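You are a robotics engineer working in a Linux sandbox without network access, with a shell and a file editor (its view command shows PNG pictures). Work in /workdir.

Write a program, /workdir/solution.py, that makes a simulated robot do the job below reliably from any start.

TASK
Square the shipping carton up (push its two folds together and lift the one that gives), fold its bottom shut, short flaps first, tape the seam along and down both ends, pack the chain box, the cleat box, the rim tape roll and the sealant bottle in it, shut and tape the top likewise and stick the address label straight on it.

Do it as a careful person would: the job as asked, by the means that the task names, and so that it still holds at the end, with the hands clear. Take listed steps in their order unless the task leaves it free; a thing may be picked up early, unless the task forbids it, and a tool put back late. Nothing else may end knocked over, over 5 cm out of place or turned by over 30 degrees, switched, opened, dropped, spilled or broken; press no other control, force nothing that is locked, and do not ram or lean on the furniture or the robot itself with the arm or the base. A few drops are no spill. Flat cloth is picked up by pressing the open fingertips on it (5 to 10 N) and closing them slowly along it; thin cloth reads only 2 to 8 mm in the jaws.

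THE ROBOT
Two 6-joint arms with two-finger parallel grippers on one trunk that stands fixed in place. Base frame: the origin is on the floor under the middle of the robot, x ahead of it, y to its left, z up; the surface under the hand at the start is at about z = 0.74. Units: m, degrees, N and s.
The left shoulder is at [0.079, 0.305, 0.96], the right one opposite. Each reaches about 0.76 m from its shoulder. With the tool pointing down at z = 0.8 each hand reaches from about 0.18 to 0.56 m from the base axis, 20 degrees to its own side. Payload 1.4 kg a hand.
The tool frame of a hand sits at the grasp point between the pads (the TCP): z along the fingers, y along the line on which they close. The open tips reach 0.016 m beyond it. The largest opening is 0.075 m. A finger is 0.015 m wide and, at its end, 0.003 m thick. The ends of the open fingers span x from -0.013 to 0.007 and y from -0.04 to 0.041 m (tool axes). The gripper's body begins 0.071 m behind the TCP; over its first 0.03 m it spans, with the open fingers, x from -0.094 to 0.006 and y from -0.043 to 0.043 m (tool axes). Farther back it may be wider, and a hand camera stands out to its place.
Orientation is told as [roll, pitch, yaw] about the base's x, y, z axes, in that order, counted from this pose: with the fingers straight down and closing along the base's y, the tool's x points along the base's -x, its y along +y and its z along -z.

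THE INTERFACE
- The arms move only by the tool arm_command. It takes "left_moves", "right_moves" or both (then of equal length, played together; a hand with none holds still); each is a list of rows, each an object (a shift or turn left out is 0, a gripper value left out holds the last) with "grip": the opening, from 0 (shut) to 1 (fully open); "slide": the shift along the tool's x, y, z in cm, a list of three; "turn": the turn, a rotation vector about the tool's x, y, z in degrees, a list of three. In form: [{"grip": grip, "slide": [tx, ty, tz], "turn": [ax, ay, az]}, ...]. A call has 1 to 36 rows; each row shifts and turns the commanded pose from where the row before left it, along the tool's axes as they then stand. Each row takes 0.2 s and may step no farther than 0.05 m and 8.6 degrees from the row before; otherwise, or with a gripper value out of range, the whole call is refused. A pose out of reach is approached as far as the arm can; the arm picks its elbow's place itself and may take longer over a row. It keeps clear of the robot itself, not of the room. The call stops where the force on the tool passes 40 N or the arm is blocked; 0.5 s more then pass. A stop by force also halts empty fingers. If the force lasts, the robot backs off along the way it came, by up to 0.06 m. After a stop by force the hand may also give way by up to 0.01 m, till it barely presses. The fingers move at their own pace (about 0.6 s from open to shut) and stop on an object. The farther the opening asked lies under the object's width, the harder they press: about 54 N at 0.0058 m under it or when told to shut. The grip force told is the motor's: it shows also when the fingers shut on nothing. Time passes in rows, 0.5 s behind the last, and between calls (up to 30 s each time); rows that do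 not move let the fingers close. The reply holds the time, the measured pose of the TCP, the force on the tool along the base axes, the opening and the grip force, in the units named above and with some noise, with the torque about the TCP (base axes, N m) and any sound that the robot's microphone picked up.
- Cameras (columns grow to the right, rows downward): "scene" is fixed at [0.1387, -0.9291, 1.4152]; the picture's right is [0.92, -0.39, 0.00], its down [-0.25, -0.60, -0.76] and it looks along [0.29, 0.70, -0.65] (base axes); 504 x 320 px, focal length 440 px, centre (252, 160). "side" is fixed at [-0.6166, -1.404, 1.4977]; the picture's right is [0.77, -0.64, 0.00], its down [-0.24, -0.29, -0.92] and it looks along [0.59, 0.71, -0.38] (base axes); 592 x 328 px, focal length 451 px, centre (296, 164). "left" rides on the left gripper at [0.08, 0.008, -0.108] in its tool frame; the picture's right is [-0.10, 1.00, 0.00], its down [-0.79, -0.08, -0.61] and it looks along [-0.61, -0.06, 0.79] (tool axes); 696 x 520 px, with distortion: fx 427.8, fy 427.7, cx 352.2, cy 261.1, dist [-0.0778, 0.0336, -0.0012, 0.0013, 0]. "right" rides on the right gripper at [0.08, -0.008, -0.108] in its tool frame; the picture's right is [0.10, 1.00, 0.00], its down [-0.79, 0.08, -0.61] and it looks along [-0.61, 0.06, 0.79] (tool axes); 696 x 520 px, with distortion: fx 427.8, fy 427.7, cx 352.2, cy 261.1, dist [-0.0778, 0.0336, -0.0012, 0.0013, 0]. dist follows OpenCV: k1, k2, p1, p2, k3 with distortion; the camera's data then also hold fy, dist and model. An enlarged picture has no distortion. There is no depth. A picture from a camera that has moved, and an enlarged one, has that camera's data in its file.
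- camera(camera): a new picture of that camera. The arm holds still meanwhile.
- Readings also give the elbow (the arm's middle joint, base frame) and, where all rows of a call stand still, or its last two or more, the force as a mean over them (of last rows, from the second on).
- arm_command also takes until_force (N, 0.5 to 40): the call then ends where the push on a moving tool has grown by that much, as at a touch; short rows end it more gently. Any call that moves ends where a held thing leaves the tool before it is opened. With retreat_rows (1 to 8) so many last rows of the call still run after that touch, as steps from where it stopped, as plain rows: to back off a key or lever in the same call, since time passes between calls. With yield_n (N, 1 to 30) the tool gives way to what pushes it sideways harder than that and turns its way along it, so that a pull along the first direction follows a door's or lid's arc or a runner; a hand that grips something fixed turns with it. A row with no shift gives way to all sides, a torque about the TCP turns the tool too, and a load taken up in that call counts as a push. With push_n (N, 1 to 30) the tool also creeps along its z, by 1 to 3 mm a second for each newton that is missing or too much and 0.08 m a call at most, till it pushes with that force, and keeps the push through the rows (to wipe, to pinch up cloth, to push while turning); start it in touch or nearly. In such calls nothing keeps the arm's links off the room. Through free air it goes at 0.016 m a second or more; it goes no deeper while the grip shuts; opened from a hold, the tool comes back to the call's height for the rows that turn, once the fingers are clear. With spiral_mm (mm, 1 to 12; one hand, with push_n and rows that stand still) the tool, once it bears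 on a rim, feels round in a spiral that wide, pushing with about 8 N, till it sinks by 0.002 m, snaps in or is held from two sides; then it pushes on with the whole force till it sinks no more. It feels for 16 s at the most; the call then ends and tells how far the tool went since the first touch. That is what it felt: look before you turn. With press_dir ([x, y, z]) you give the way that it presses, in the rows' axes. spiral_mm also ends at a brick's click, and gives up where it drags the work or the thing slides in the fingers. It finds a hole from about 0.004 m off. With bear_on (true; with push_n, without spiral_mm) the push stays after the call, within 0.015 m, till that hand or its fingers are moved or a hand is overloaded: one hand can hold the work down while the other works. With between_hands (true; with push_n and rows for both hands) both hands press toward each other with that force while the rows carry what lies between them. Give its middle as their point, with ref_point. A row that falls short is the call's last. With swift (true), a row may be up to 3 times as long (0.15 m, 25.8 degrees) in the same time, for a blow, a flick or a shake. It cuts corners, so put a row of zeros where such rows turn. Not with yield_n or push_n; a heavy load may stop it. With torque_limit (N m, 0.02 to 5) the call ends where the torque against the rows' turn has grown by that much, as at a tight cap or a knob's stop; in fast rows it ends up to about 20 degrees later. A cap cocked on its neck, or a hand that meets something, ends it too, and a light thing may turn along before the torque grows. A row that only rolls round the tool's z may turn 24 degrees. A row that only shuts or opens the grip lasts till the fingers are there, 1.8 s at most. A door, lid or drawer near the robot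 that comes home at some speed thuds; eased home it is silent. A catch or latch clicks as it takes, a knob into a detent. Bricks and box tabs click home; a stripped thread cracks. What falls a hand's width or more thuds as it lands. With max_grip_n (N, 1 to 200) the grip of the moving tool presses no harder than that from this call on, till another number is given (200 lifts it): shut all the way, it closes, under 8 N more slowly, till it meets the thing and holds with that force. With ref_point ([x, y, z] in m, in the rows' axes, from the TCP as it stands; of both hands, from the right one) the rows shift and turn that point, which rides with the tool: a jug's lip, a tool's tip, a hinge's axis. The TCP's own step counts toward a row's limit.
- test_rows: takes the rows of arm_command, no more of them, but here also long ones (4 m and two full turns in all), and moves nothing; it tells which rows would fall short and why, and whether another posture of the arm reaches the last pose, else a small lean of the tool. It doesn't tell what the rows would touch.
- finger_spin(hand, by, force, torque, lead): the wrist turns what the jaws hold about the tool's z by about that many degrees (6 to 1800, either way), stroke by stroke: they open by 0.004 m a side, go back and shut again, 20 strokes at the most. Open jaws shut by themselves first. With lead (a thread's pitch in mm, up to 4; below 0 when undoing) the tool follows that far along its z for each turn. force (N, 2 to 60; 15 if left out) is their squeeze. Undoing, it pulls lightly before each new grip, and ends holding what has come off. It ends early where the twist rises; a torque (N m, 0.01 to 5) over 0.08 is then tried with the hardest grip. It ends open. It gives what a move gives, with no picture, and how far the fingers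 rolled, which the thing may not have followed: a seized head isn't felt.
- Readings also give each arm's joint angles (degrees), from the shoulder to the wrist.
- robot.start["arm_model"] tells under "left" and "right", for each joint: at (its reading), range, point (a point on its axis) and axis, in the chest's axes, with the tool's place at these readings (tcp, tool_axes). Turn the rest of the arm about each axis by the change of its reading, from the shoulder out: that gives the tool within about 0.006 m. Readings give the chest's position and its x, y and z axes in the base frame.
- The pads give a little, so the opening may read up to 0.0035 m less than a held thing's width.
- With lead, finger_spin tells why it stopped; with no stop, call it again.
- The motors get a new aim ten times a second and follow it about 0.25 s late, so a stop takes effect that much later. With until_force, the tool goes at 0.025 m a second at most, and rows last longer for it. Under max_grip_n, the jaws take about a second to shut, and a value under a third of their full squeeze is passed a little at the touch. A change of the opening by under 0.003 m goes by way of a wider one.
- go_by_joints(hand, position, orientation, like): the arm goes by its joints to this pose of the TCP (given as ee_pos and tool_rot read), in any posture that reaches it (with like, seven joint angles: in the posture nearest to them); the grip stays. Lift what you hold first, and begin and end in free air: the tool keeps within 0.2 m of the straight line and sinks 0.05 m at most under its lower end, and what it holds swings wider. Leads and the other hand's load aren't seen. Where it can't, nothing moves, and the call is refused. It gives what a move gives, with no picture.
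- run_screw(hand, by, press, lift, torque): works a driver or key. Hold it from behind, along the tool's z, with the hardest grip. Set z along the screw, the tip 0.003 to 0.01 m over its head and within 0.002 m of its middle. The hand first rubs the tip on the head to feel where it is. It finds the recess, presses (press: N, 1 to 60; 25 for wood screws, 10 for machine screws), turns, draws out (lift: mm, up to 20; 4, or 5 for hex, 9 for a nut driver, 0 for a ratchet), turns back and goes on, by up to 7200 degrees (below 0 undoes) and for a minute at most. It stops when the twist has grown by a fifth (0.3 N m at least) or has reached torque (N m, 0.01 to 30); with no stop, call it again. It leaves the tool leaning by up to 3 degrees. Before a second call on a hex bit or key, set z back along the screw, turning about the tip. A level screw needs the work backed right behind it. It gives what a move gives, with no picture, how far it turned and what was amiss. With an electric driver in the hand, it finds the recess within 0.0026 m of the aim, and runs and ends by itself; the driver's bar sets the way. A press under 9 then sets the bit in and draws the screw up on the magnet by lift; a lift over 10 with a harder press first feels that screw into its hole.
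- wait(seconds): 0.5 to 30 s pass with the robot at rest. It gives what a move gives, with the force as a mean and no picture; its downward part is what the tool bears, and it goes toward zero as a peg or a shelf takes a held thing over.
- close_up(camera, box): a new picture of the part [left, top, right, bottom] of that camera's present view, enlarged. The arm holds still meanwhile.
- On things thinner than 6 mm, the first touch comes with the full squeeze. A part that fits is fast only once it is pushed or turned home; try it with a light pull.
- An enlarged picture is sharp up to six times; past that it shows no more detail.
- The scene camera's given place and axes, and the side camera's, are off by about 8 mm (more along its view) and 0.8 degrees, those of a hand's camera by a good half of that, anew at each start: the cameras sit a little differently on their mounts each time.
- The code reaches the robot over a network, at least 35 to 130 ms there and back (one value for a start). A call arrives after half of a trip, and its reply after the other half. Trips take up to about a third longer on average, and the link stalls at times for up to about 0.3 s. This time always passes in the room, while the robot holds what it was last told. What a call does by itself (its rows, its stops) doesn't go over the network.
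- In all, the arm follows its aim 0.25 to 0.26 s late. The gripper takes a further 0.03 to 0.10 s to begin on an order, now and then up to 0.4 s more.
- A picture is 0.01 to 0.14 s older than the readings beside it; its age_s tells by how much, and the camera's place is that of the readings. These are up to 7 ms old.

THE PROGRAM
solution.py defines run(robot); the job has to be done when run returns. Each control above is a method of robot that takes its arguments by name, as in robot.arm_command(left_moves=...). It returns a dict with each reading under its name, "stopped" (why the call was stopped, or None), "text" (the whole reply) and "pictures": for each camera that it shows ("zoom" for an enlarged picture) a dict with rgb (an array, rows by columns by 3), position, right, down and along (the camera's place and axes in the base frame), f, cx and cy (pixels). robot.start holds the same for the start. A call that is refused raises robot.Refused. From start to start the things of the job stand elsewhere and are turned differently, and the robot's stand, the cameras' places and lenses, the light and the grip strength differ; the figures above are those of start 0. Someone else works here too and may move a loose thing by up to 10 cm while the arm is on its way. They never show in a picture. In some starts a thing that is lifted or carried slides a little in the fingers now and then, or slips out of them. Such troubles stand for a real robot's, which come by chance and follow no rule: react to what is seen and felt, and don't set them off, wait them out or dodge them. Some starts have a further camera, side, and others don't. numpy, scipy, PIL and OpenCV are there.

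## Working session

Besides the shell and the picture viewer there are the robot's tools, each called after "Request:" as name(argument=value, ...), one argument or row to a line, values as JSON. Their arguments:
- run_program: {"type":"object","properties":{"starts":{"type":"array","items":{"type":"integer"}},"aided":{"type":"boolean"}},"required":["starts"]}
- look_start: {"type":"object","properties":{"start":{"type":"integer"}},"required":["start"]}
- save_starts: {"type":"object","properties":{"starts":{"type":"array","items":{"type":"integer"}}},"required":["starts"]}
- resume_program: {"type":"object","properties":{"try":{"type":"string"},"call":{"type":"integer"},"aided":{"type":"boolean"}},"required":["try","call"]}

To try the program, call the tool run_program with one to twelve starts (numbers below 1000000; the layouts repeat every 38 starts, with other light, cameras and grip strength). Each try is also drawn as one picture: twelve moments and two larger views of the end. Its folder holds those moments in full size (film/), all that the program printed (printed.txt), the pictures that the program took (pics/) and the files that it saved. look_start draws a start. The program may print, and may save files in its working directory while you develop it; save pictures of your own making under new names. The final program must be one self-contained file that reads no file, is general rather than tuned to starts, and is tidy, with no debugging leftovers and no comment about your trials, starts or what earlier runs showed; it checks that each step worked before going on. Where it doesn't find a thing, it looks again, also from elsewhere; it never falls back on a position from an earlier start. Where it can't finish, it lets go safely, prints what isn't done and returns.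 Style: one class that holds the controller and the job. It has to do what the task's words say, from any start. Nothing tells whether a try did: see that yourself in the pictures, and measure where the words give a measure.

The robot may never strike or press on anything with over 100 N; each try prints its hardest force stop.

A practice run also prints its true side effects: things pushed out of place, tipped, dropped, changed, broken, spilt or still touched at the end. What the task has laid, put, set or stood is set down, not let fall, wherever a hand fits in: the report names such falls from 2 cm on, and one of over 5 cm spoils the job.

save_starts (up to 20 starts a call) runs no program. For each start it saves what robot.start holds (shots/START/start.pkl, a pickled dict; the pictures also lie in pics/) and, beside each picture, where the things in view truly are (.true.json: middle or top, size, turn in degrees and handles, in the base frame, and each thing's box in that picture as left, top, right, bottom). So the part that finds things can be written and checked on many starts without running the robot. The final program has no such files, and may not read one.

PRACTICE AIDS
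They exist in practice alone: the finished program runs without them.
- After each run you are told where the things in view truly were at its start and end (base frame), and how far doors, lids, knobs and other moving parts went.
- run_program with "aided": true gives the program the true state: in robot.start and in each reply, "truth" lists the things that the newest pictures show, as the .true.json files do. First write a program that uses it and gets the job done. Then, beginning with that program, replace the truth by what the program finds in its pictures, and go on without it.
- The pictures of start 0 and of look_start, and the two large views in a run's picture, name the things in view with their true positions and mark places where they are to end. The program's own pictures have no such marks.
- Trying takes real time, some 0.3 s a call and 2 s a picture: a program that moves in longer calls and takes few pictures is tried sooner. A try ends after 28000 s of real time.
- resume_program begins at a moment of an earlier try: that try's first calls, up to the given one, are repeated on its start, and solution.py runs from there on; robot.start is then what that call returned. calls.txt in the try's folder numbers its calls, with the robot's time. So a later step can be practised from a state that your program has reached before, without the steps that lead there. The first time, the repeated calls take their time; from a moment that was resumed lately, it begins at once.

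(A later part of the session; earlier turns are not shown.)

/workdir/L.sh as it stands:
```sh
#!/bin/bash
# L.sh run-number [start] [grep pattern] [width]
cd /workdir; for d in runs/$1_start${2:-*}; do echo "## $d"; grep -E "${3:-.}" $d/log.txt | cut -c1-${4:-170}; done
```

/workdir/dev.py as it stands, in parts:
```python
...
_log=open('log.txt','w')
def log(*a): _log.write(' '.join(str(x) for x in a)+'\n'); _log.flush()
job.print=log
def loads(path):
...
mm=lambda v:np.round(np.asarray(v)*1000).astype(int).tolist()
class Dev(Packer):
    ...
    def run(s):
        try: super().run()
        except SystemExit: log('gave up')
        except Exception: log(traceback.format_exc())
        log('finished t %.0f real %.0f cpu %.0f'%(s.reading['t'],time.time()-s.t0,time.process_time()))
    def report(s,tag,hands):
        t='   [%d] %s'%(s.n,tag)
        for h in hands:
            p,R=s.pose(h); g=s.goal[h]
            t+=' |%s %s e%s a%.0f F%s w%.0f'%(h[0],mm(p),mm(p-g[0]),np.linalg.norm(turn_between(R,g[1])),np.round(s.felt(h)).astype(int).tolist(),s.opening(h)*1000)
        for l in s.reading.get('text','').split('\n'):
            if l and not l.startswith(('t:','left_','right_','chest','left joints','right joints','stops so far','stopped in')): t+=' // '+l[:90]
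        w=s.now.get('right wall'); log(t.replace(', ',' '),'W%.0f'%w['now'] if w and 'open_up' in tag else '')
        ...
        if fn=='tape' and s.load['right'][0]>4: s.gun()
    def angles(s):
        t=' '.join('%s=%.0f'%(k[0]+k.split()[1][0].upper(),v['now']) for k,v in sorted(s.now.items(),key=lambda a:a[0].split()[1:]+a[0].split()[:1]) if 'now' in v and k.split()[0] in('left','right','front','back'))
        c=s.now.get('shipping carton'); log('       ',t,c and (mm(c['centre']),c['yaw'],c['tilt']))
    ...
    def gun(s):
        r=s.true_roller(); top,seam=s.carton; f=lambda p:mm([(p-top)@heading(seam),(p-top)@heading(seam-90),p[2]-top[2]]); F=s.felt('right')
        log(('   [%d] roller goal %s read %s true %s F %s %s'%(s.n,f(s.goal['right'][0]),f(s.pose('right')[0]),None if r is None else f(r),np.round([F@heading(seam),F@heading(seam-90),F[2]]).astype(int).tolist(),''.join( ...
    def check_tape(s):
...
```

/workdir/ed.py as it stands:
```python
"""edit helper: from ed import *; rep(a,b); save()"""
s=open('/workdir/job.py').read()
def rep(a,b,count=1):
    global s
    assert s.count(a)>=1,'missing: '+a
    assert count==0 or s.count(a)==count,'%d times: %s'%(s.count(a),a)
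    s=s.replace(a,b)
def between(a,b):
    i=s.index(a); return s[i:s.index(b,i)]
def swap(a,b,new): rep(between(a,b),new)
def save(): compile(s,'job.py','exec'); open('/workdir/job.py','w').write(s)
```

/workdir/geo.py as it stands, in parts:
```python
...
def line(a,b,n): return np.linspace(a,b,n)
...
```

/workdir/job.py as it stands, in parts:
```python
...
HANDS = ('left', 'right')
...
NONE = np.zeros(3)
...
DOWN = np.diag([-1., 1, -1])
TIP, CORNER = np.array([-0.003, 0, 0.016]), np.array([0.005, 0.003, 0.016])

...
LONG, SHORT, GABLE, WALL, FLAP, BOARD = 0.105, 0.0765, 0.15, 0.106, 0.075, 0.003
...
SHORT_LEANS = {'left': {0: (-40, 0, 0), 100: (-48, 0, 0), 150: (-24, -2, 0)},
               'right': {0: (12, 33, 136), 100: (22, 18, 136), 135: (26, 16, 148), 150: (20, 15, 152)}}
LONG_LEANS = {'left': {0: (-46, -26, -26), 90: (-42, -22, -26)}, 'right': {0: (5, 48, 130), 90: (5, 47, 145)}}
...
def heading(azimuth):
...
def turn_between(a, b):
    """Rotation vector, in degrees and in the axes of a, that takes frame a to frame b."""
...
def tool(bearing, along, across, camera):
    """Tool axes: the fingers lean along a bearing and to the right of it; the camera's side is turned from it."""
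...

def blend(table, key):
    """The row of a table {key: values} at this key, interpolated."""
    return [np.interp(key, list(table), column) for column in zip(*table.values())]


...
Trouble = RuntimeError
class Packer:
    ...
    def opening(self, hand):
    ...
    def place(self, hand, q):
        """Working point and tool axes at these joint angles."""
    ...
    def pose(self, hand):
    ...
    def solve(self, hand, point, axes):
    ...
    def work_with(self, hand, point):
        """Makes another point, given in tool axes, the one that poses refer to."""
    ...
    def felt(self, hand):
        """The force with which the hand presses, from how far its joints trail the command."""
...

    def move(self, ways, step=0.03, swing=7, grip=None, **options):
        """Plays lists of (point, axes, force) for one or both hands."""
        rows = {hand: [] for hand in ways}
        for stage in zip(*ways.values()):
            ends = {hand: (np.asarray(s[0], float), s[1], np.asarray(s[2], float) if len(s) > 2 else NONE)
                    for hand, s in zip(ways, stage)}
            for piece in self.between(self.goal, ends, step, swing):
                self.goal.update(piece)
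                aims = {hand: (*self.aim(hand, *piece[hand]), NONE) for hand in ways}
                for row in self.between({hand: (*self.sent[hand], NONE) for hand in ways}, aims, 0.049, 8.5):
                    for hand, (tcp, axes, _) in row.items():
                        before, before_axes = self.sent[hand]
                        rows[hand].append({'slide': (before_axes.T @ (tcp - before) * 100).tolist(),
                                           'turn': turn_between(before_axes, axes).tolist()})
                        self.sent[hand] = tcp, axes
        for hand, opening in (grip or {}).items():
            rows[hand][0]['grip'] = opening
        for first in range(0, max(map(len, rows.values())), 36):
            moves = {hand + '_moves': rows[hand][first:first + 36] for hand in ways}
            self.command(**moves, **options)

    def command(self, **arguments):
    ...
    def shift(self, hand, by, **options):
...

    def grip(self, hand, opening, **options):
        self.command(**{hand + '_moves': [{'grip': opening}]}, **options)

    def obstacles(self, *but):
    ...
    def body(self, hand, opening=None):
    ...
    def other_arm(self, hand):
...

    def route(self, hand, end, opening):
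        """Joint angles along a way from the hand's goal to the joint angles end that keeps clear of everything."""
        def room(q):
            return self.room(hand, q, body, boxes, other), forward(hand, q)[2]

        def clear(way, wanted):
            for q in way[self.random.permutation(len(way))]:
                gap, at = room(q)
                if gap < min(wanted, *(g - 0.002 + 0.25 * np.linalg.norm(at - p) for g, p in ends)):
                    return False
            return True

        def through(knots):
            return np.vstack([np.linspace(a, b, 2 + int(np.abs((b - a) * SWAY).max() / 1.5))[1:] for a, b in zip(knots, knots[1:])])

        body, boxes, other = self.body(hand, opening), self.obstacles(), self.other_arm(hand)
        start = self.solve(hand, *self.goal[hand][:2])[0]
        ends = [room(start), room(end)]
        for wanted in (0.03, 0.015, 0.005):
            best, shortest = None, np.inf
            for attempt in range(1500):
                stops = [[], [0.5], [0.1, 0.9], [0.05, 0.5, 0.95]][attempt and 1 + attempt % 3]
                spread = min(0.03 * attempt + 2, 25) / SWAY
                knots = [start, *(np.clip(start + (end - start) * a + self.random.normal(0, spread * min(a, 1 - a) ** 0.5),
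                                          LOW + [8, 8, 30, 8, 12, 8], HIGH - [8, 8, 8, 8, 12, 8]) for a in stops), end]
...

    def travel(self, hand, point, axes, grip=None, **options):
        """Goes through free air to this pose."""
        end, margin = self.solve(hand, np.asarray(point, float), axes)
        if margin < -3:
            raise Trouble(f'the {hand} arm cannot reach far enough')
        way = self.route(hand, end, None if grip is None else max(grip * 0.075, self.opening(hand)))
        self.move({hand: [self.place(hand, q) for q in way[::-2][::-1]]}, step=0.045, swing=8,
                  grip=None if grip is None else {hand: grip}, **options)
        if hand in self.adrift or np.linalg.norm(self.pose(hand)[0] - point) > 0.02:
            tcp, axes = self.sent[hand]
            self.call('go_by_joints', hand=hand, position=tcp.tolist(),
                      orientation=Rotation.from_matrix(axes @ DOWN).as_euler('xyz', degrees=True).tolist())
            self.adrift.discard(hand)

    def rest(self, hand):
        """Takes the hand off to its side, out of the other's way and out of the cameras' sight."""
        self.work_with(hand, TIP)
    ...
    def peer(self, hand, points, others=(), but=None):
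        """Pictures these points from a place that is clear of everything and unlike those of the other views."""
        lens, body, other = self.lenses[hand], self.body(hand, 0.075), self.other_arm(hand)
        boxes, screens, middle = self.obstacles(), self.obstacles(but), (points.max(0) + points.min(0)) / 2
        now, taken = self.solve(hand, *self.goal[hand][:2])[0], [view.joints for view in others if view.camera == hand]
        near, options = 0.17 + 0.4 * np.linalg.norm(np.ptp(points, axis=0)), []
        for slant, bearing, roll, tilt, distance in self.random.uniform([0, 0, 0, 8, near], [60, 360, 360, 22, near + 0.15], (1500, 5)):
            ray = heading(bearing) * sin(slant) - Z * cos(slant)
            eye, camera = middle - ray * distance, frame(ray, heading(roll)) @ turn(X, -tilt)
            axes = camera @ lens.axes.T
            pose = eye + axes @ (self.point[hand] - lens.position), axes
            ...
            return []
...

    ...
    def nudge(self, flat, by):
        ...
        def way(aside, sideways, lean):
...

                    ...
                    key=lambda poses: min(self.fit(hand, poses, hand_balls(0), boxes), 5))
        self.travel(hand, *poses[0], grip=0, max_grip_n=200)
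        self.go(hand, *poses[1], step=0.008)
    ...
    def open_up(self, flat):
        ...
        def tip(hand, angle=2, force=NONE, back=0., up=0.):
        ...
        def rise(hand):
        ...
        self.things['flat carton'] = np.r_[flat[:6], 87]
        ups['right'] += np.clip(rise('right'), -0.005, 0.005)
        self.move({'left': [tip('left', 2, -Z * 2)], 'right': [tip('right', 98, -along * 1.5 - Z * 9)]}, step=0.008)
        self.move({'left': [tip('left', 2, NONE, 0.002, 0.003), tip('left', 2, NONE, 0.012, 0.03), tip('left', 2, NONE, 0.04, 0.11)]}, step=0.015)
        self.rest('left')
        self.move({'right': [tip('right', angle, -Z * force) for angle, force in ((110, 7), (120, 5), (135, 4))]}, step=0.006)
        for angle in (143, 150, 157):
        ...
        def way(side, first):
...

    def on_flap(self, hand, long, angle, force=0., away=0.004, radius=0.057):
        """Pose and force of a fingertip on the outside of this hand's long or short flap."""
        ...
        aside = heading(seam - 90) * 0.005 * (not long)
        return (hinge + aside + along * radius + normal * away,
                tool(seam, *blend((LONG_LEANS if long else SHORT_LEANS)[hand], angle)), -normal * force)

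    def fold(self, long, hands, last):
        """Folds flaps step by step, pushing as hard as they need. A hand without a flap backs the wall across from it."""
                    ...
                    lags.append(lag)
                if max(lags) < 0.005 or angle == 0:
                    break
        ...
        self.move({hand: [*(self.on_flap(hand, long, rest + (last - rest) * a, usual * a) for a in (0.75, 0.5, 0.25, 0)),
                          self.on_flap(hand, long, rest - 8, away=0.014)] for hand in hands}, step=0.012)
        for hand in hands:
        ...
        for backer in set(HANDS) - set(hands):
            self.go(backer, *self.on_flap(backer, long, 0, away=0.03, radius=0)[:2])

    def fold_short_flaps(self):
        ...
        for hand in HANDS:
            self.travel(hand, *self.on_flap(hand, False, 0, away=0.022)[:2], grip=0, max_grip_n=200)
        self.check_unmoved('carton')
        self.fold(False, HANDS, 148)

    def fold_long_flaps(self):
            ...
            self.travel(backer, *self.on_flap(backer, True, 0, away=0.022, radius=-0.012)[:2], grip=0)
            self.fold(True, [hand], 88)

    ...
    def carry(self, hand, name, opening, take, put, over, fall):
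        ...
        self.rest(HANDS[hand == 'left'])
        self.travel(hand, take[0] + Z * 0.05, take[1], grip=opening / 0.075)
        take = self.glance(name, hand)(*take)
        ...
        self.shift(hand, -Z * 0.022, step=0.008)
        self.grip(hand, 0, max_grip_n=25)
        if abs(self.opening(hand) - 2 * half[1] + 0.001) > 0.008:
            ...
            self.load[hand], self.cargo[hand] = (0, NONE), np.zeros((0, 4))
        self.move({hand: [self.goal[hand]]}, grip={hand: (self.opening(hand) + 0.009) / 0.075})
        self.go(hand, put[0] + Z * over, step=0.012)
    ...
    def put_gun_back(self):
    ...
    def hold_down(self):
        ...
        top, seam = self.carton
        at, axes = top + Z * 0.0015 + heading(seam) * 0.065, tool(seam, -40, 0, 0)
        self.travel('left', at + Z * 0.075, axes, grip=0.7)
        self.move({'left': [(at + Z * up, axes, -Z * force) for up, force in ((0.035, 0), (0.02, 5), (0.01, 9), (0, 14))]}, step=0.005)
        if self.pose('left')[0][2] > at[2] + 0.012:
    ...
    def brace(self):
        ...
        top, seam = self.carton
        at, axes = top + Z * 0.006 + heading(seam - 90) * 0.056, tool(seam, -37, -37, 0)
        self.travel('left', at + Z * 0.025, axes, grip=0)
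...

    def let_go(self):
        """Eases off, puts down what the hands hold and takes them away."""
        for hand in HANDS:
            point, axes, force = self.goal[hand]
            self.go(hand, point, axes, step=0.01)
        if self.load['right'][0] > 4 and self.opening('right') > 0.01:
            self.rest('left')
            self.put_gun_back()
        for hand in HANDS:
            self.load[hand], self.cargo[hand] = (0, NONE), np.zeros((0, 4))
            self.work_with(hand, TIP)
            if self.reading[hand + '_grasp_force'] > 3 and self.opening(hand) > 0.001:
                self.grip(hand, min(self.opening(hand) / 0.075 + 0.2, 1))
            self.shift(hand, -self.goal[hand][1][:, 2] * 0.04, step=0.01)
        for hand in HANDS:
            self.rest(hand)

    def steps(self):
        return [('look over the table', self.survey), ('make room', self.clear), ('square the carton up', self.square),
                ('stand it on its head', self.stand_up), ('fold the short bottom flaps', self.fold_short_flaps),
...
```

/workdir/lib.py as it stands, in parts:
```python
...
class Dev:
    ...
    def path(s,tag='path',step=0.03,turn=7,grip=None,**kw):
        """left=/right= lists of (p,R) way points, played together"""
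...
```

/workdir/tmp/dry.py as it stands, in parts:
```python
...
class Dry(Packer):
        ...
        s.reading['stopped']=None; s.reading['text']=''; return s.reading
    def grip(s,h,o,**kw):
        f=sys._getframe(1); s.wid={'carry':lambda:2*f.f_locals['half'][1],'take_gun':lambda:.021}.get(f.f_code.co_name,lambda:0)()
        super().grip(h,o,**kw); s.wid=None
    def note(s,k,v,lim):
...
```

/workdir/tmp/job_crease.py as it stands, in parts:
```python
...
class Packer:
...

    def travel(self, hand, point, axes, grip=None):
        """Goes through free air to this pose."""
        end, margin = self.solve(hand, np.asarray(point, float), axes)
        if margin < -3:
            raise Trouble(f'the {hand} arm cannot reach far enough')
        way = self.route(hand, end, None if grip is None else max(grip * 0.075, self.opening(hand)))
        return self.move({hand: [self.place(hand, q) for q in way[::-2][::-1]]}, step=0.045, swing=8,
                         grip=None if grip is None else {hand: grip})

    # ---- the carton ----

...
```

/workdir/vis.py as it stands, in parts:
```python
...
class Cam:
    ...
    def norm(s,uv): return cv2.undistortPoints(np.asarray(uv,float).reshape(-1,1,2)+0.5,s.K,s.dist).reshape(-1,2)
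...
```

View /workdir/runs/044_start37/film.png

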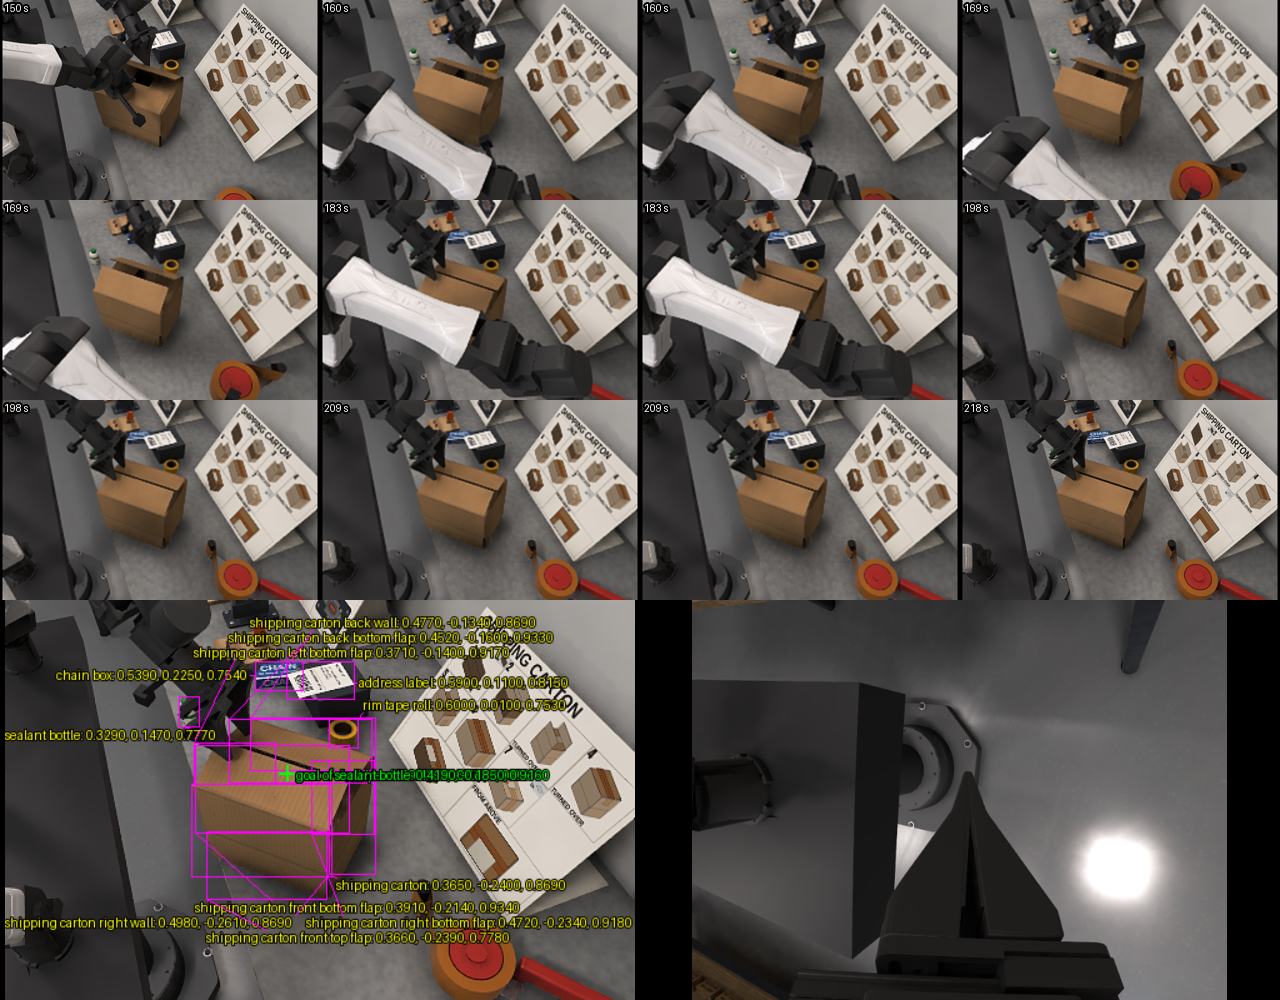

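```bash
cd /workdir && cp job.py tmp/job_067.py && cat > e1.py <<'EOF'
from ed import *
# travel: close first, open last
swap('    def route(self, hand, end, opening):','        """Joint angles along','    def route(self, hand, end):\n')
rep('body, boxes, other = self.body(hand, opening), self.obstacles(), self.other_arm(hand)\n        start','body, boxes, other = self.body(hand), self.obstacles(), self.other_arm(hand)\n        start')
swap('    def travel(self','        if hand in self.adrift or np.linalg.norm(self.pose','''    def travel(self, hand, point, axes, grip=None):
        """Goes through free air to this pose; the jaws close before the way, or open after it."""
        end, margin = self.solve(hand, np.asarray(point, float), axes)
        if margin < -3:
            raise Trouble(f'the {hand} arm cannot reach far enough')
        wider = 0 if grip is None else grip * SPAN - self.opening(hand)
        if wider < -0.002:
            self.grip(hand, grip)
        self.move({hand: [self.place(hand, q) for q in self.route(hand, end)[::-2][::-1]]}, step=0.045, swing=8)
''')
rep('''            self.adrift.discard(hand)
''','''            self.adrift.discard(hand)
        if wider > 0.002:
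            self.grip(hand, grip)
''')
rep('''    def grip(self, hand, opening, **options):
        self.command(**{hand + '_moves': [{'grip': opening}]}, **options)''','''    def grip(self, hand, opening, force=200):
        self.command(**{hand + '_moves': [{'grip': min(opening, 1)}]}, max_grip_n=force)''')
rep(', max_grip_n=200)',')',0)
rep('self.grip(hand, 0, max_grip_n=25)','self.grip(hand, 0, 25)')
rep("TIP, CORNER = np.array([-0.003, 0, 0.016]), np.array([0.005, 0.003, 0.016])","SPAN, TIP, CORNER = 0.075, np.array([-0.003, 0, 0.016]), np.array([0.005, 0.003, 0.016])")
rep("self.body(hand, 0.075)","self.body(hand, SPAN)")
rep("grip=opening / 0.075","grip=opening / SPAN")
rep("+ 0.009) / 0.075}","+ 0.009) / SPAN}")
rep("def move(self, ways, step=0.03, swing=7, grip=None, **options):","def move(self, ways, step=0.03, swing=7, grip=None):")
rep('''            moves = {hand + '_moves': rows[hand][first:first + 36] for hand in ways}
            self.command(**moves, **options)''','''            self.command(**{hand + '_moves': rows[hand][first:first + 36] for hand in ways})''')
# fingertip corners
rep('''def blend(table, key):''','''def proud(axes, way):
    """How far the corners of the shut fingertips stand out beyond their middle, along a way."""
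    return np.abs(way @ axes) @ [0.008, 0.003, 0]


def blend(table, key):''')
rep("def on_flap(self, hand, long, angle, force=0., away=0.004, radius=0.057):","def on_flap(self, hand, long, angle, force=0., away=0., radius=0.057):")
rep('''        return (hinge + aside + along * radius + normal * away,
                tool(seam, *blend((LONG_LEANS if long else SHORT_LEANS)[hand], angle)), -normal * force)''','''        axes = tool(seam, *blend((LONG_LEANS if long else SHORT_LEANS)[hand], angle))
        return hinge + aside + along * radius + normal * (BOARD / 2 + proud(axes, normal) + away), axes, -normal * force''')
rep("away=0.014)","away=0.01)")
rep("away=0.03, radius=0","away=0.025, radius=0")
rep("away=0.022","away=0.017",0)
rep("self.fold(False, HANDS, 148)","self.fold(False, HANDS, 153)")
rep("self.fold(True, [hand], 88)","self.fold(True, [hand], 86)")
rep("if max(lags) < 0.005 or angle == 0:","if max(lags) < 0.005 + 0.005 * (long and angle > 75) or angle == 0:")
rep("at, axes = top + Z * 0.0015 + heading(seam) * 0.065, tool(seam, -40, 0, 0)","at, axes = top + Z * 0.008 + heading(seam) * 0.065, tool(seam, -40, 0, 0)")
rep("self.travel('left', at + Z * 0.075, axes, grip=0.7)","self.travel('left', at + Z * 0.07, axes, grip=0.7)")
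rep("((0.035, 0), (0.02, 5), (0.01, 9), (0, 14))","((0.03, 0), (0.016, 5), (0.008, 9), (0, 14))")
rep("top + Z * 0.006 + heading(seam - 90) * 0.056","top + Z * 0.009 + heading(seam - 90) * 0.056")
# squaring: go on from where the wall has got to
swap("        ups['right'] += np.clip(rise('right'), -0.005, 0.005)","        self.move({'left': [tip('left', 2, NONE, 0.002, 0.003)",'''        angle += np.clip(np.degrees((self.goal['right'][0] - self.pose('right')[0]) @ along / GABLE), -5, 12)
        ups['right'] += np.clip(self.pose('right')[0][2] - tip('right', angle)[0][2], -0.005, 0.005)
        self.move({'left': [tip('left', 2, -Z * 2)], 'right': [tip('right', angle + 2, -along * 1.5 - Z * 9)]}, step=0.008)
''')
rep("[tip('right', angle, -Z * force) for angle, force in ((110, 7), (120, 5), (135, 4))]","[tip('right', angle, -along - Z * force) for angle, force in ((112, 7), (122, 5), (135, 4))]")
# let go
swap("    def let_go(self):","    def steps(self):",'''    def let_go(self):
        """Eases off, puts down what the hands hold and takes them away."""
        self.move({hand: [self.pose(hand)] for hand in HANDS}, step=0.01)
        for hand in HANDS:
            if self.load[hand][0] > 4 and self.opening(hand) > 0.01:
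                self.shift(hand, Z * 0.02, step=0.01)
                self.rest('left')
                self.put_gun_back()
            self.load[hand], self.cargo[hand] = (0, NONE), np.zeros((0, 4))
            self.work_with(hand, TIP)
            if self.reading[hand + '_grasp_force'] > 3 and self.opening(hand) > 0.001:
                self.grip(hand, self.opening(hand) / SPAN + 0.2)
            for by in (-self.goal[hand][1][:, 2] * 0.04, Z * 0.04, Z * 0.04):
                if self.margin(hand, [(self.goal[hand][0] + by, self.goal[hand][1])]) > 2:
                    self.shift(hand, by, step=0.015)
        for hand in HANDS:
            self.rest(hand)

''')
save()
EOF
python3 e1.py && python3 - <<'EOF'
s=open('/workdir/dev.py').read()
a=s.index("    def report(s,tag,hands):"); b=s.index("    def angles(s):")
s=s[:a]+'''    def line(s,tag,hands):
        t='   [%d] %s'%(s.n,tag)
        for h in hands:
            p,R=s.pose(h); g=s.goal[h]
            t+=' |%s %s e%s a%.0f F%s'%(h[0],mm(p),mm(p-g[0]),np.linalg.norm(turn_between(R,g[1])),np.round(s.felt(h)).astype(int).tolist())+(' w%.0f'%(s.opening(h)*1000) if s.opening(h)>.0005 else '')
        for l in s.reading.get('text','').split('\\n'):
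            if l and not l.startswith(('t:','left_','right_','chest','left joints','right joints','stops so far','stopped in')): t+=' // '+l[:90]
        return t.replace(', ',' ')
    def report(s,tag,hands): log(s.line(tag,hands))
    def move(s,ways,*a,**kw):
        super().move(ways,*a,**kw); f=sys._getframe(1); names=[]
        while f.f_code.co_name in('go','shift','travel','move','settle','roll','rest','push','<listcomp>'): names.append(f.f_code.co_name); f=f.f_back
        fn=f.f_code.co_name
        if 'rest' in names or fn=='peer': return
        if fn=='tape' and s.load['right'][0]>4 and 'right' in ways: return s.gun()
        g=lambda *ks:' '+' '.join('%s%.0f'%(k[0],s.now[k]['now']) for k in ks if k in s.now)
        end='top' if s.index>8 else 'bottom'
        trace(s.line(fn+':%d'%f.f_lineno,ways)+(g('right wall') if fn=='open_up' else g(*[k+' '+end+' flap' for k in('left','right','back','front')]) if fn in('fold','hold_down') else ''))
'''+s[b:]
s=s.replace("def log(*a): _log.write(' '.join(str(x) for x in a)+'\\n'); _log.flush()","_tr=open('trace.txt','w')\ndef trace(*a): _tr.write(' '.join(str(x) for x in a)+'\\n'); _tr.flush()\ndef log(*a): _log.write(' '.join(str(x) for x in a)+'\\n'); _log.flush(); trace(*a)")
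s=s.replace("log(('   [%d] roller goal","trace(('   [%d] roller goal")
open('/workdir/dev.py','w').write(s)
s=open('/workdir/tmp/dry.py').read()
s=s.replace("def grip(s,h,o,**kw):","def grip(s,h,o,*a):").replace("super().grip(h,o,**kw)","super().grip(h,o,*a)")
open('/workdir/tmp/dry.py','w').write(s)
EOF
sed -i 's/log.txt/${F:-log}.txt/' L.sh; grep -n "grip=\|\.grip(" job.py | cut -c1-170; ./py tmp/dry.py 99 9 36 23
```

```text
479:    def move(self, ways, step=0.03, swing=7, grip=None):
604:    def travel(self, hand, point, axes, grip=None):
611:            self.grip(hand, grip)
619:            self.grip(hand, grip)
853:        self.travel(hand, *best[0], grip=1)
1031:        self.travel(hand, *poses[0], grip=0)
1056:            self.travel(hand, *tip(hand, first, NONE, 0.01, 0.03)[:2], grip=0)
1136:        self.travel('right', *poses[0], grip=0.8)
1139:        self.grip('right', 0)
1142:        self.grip('right', 0.45)
1157:            self.travel(hand, *pivot(hand, -0.04, 0.118, 0, 0.025)[:2], grip=0)
1210:            self.travel(hand, *self.on_flap(hand, False, 0, away=0.017)[:2], grip=0)
1218:            self.travel(hand, *self.on_flap(hand, True, 0, away=0.017)[:2], grip=0)
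1219:            self.travel(backer, *self.on_flap(backer, True, 0, away=0.017, radius=-0.012)[:2], grip=0)
1265:        self.travel(hand, take[0] + Z * 0.05, take[1], grip=opening / SPAN)
1270:        self.grip(hand, 0, 25)
1289:        self.move({hand: [self.goal[hand]]}, grip={hand: (self.opening(hand) + 0.009) / SPAN})
1369:        self.travel('right', at - axes[:, 2] * 0.08, axes, grip=1)
1374:        self.grip('right', 0)
1399:        self.grip('right', 1)
1407:        self.travel('left', at + Z * 0.07, axes, grip=0.7)
1417:        self.travel('left', at + Z * 0.025, axes, grip=0)
1512:        self.travel('left', *peel[0], grip=0.4)
1518:        self.grip('left', 0)
1526:        self.travel('right', place - way * 0.005 + Z * 0.03, dabbing, grip=0)
1528:        self.grip('left', 0.12)
1555:                self.grip(hand, self.opening(hand) / SPAN + 0.2)
9 51s cpu 1320s sim lch(0.37,0.18) lri(0.29,0.24) lse(0.29,0.04) nudge+0.09 lch(0.37,0.10) rch lcl(0.39,0.08) rcl lri(0.39,0.06) rri rse | ptsb:rJ4 1
36 41s cpu 1270s sim lcl(0.49,0.18) lri(0.31,0.26) nudge-0.09 lch(0.35,0.08) rch lcl(0.37,0.06) rcl lri(0.35,0.06) rri lse(0.35,0.04) rse | stcu:rtrail -16; stcu:ltrail -14; ptsb:rJ4 1
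23 45s cpu 1251s sim lse(0.24,-0.02) lri(0.43,0.12) lch(0.43,0.02) rch lcl(0.33,0.08) rcl lri(0.33,0.04) rri rse | stcu:r-gun -2; stcu:rtrail -16; ptsb:rJ4 1
```

```bash
cd /workdir && cat > solution.py <<'EOF'
import sys; sys.path.insert(0,'/workdir')
from dev import *
def run(robot):
    Dev(robot,tries=3).run()
EOF
python3 - <<'EOF'
s=open('/workdir/dev.py').read()
s=s.replace("log('finished t %.0f real %.0f cpu %.0f'%(s.reading['t'],time.time()-s.t0,time.process_time()))","import resource; log('finished t %.0f real %.0f cpu %.0f mem %d'%(s.reading['t'],time.time()-s.t0,time.process_time(),resource.getrusage(0).ru_maxrss//1024))")
open('/workdir/dev.py','w').write(s)
EOF
free -m; df -h /workdir | tail -1; du -sh runs
```

```text
               total        used        free      shared  buff/cache   available
Mem:            3984         358        3560          13         294        3626
Swap:              0           0           0
/dev/vda        252G  3.7G   78G   5% /
2.1G	runs
```

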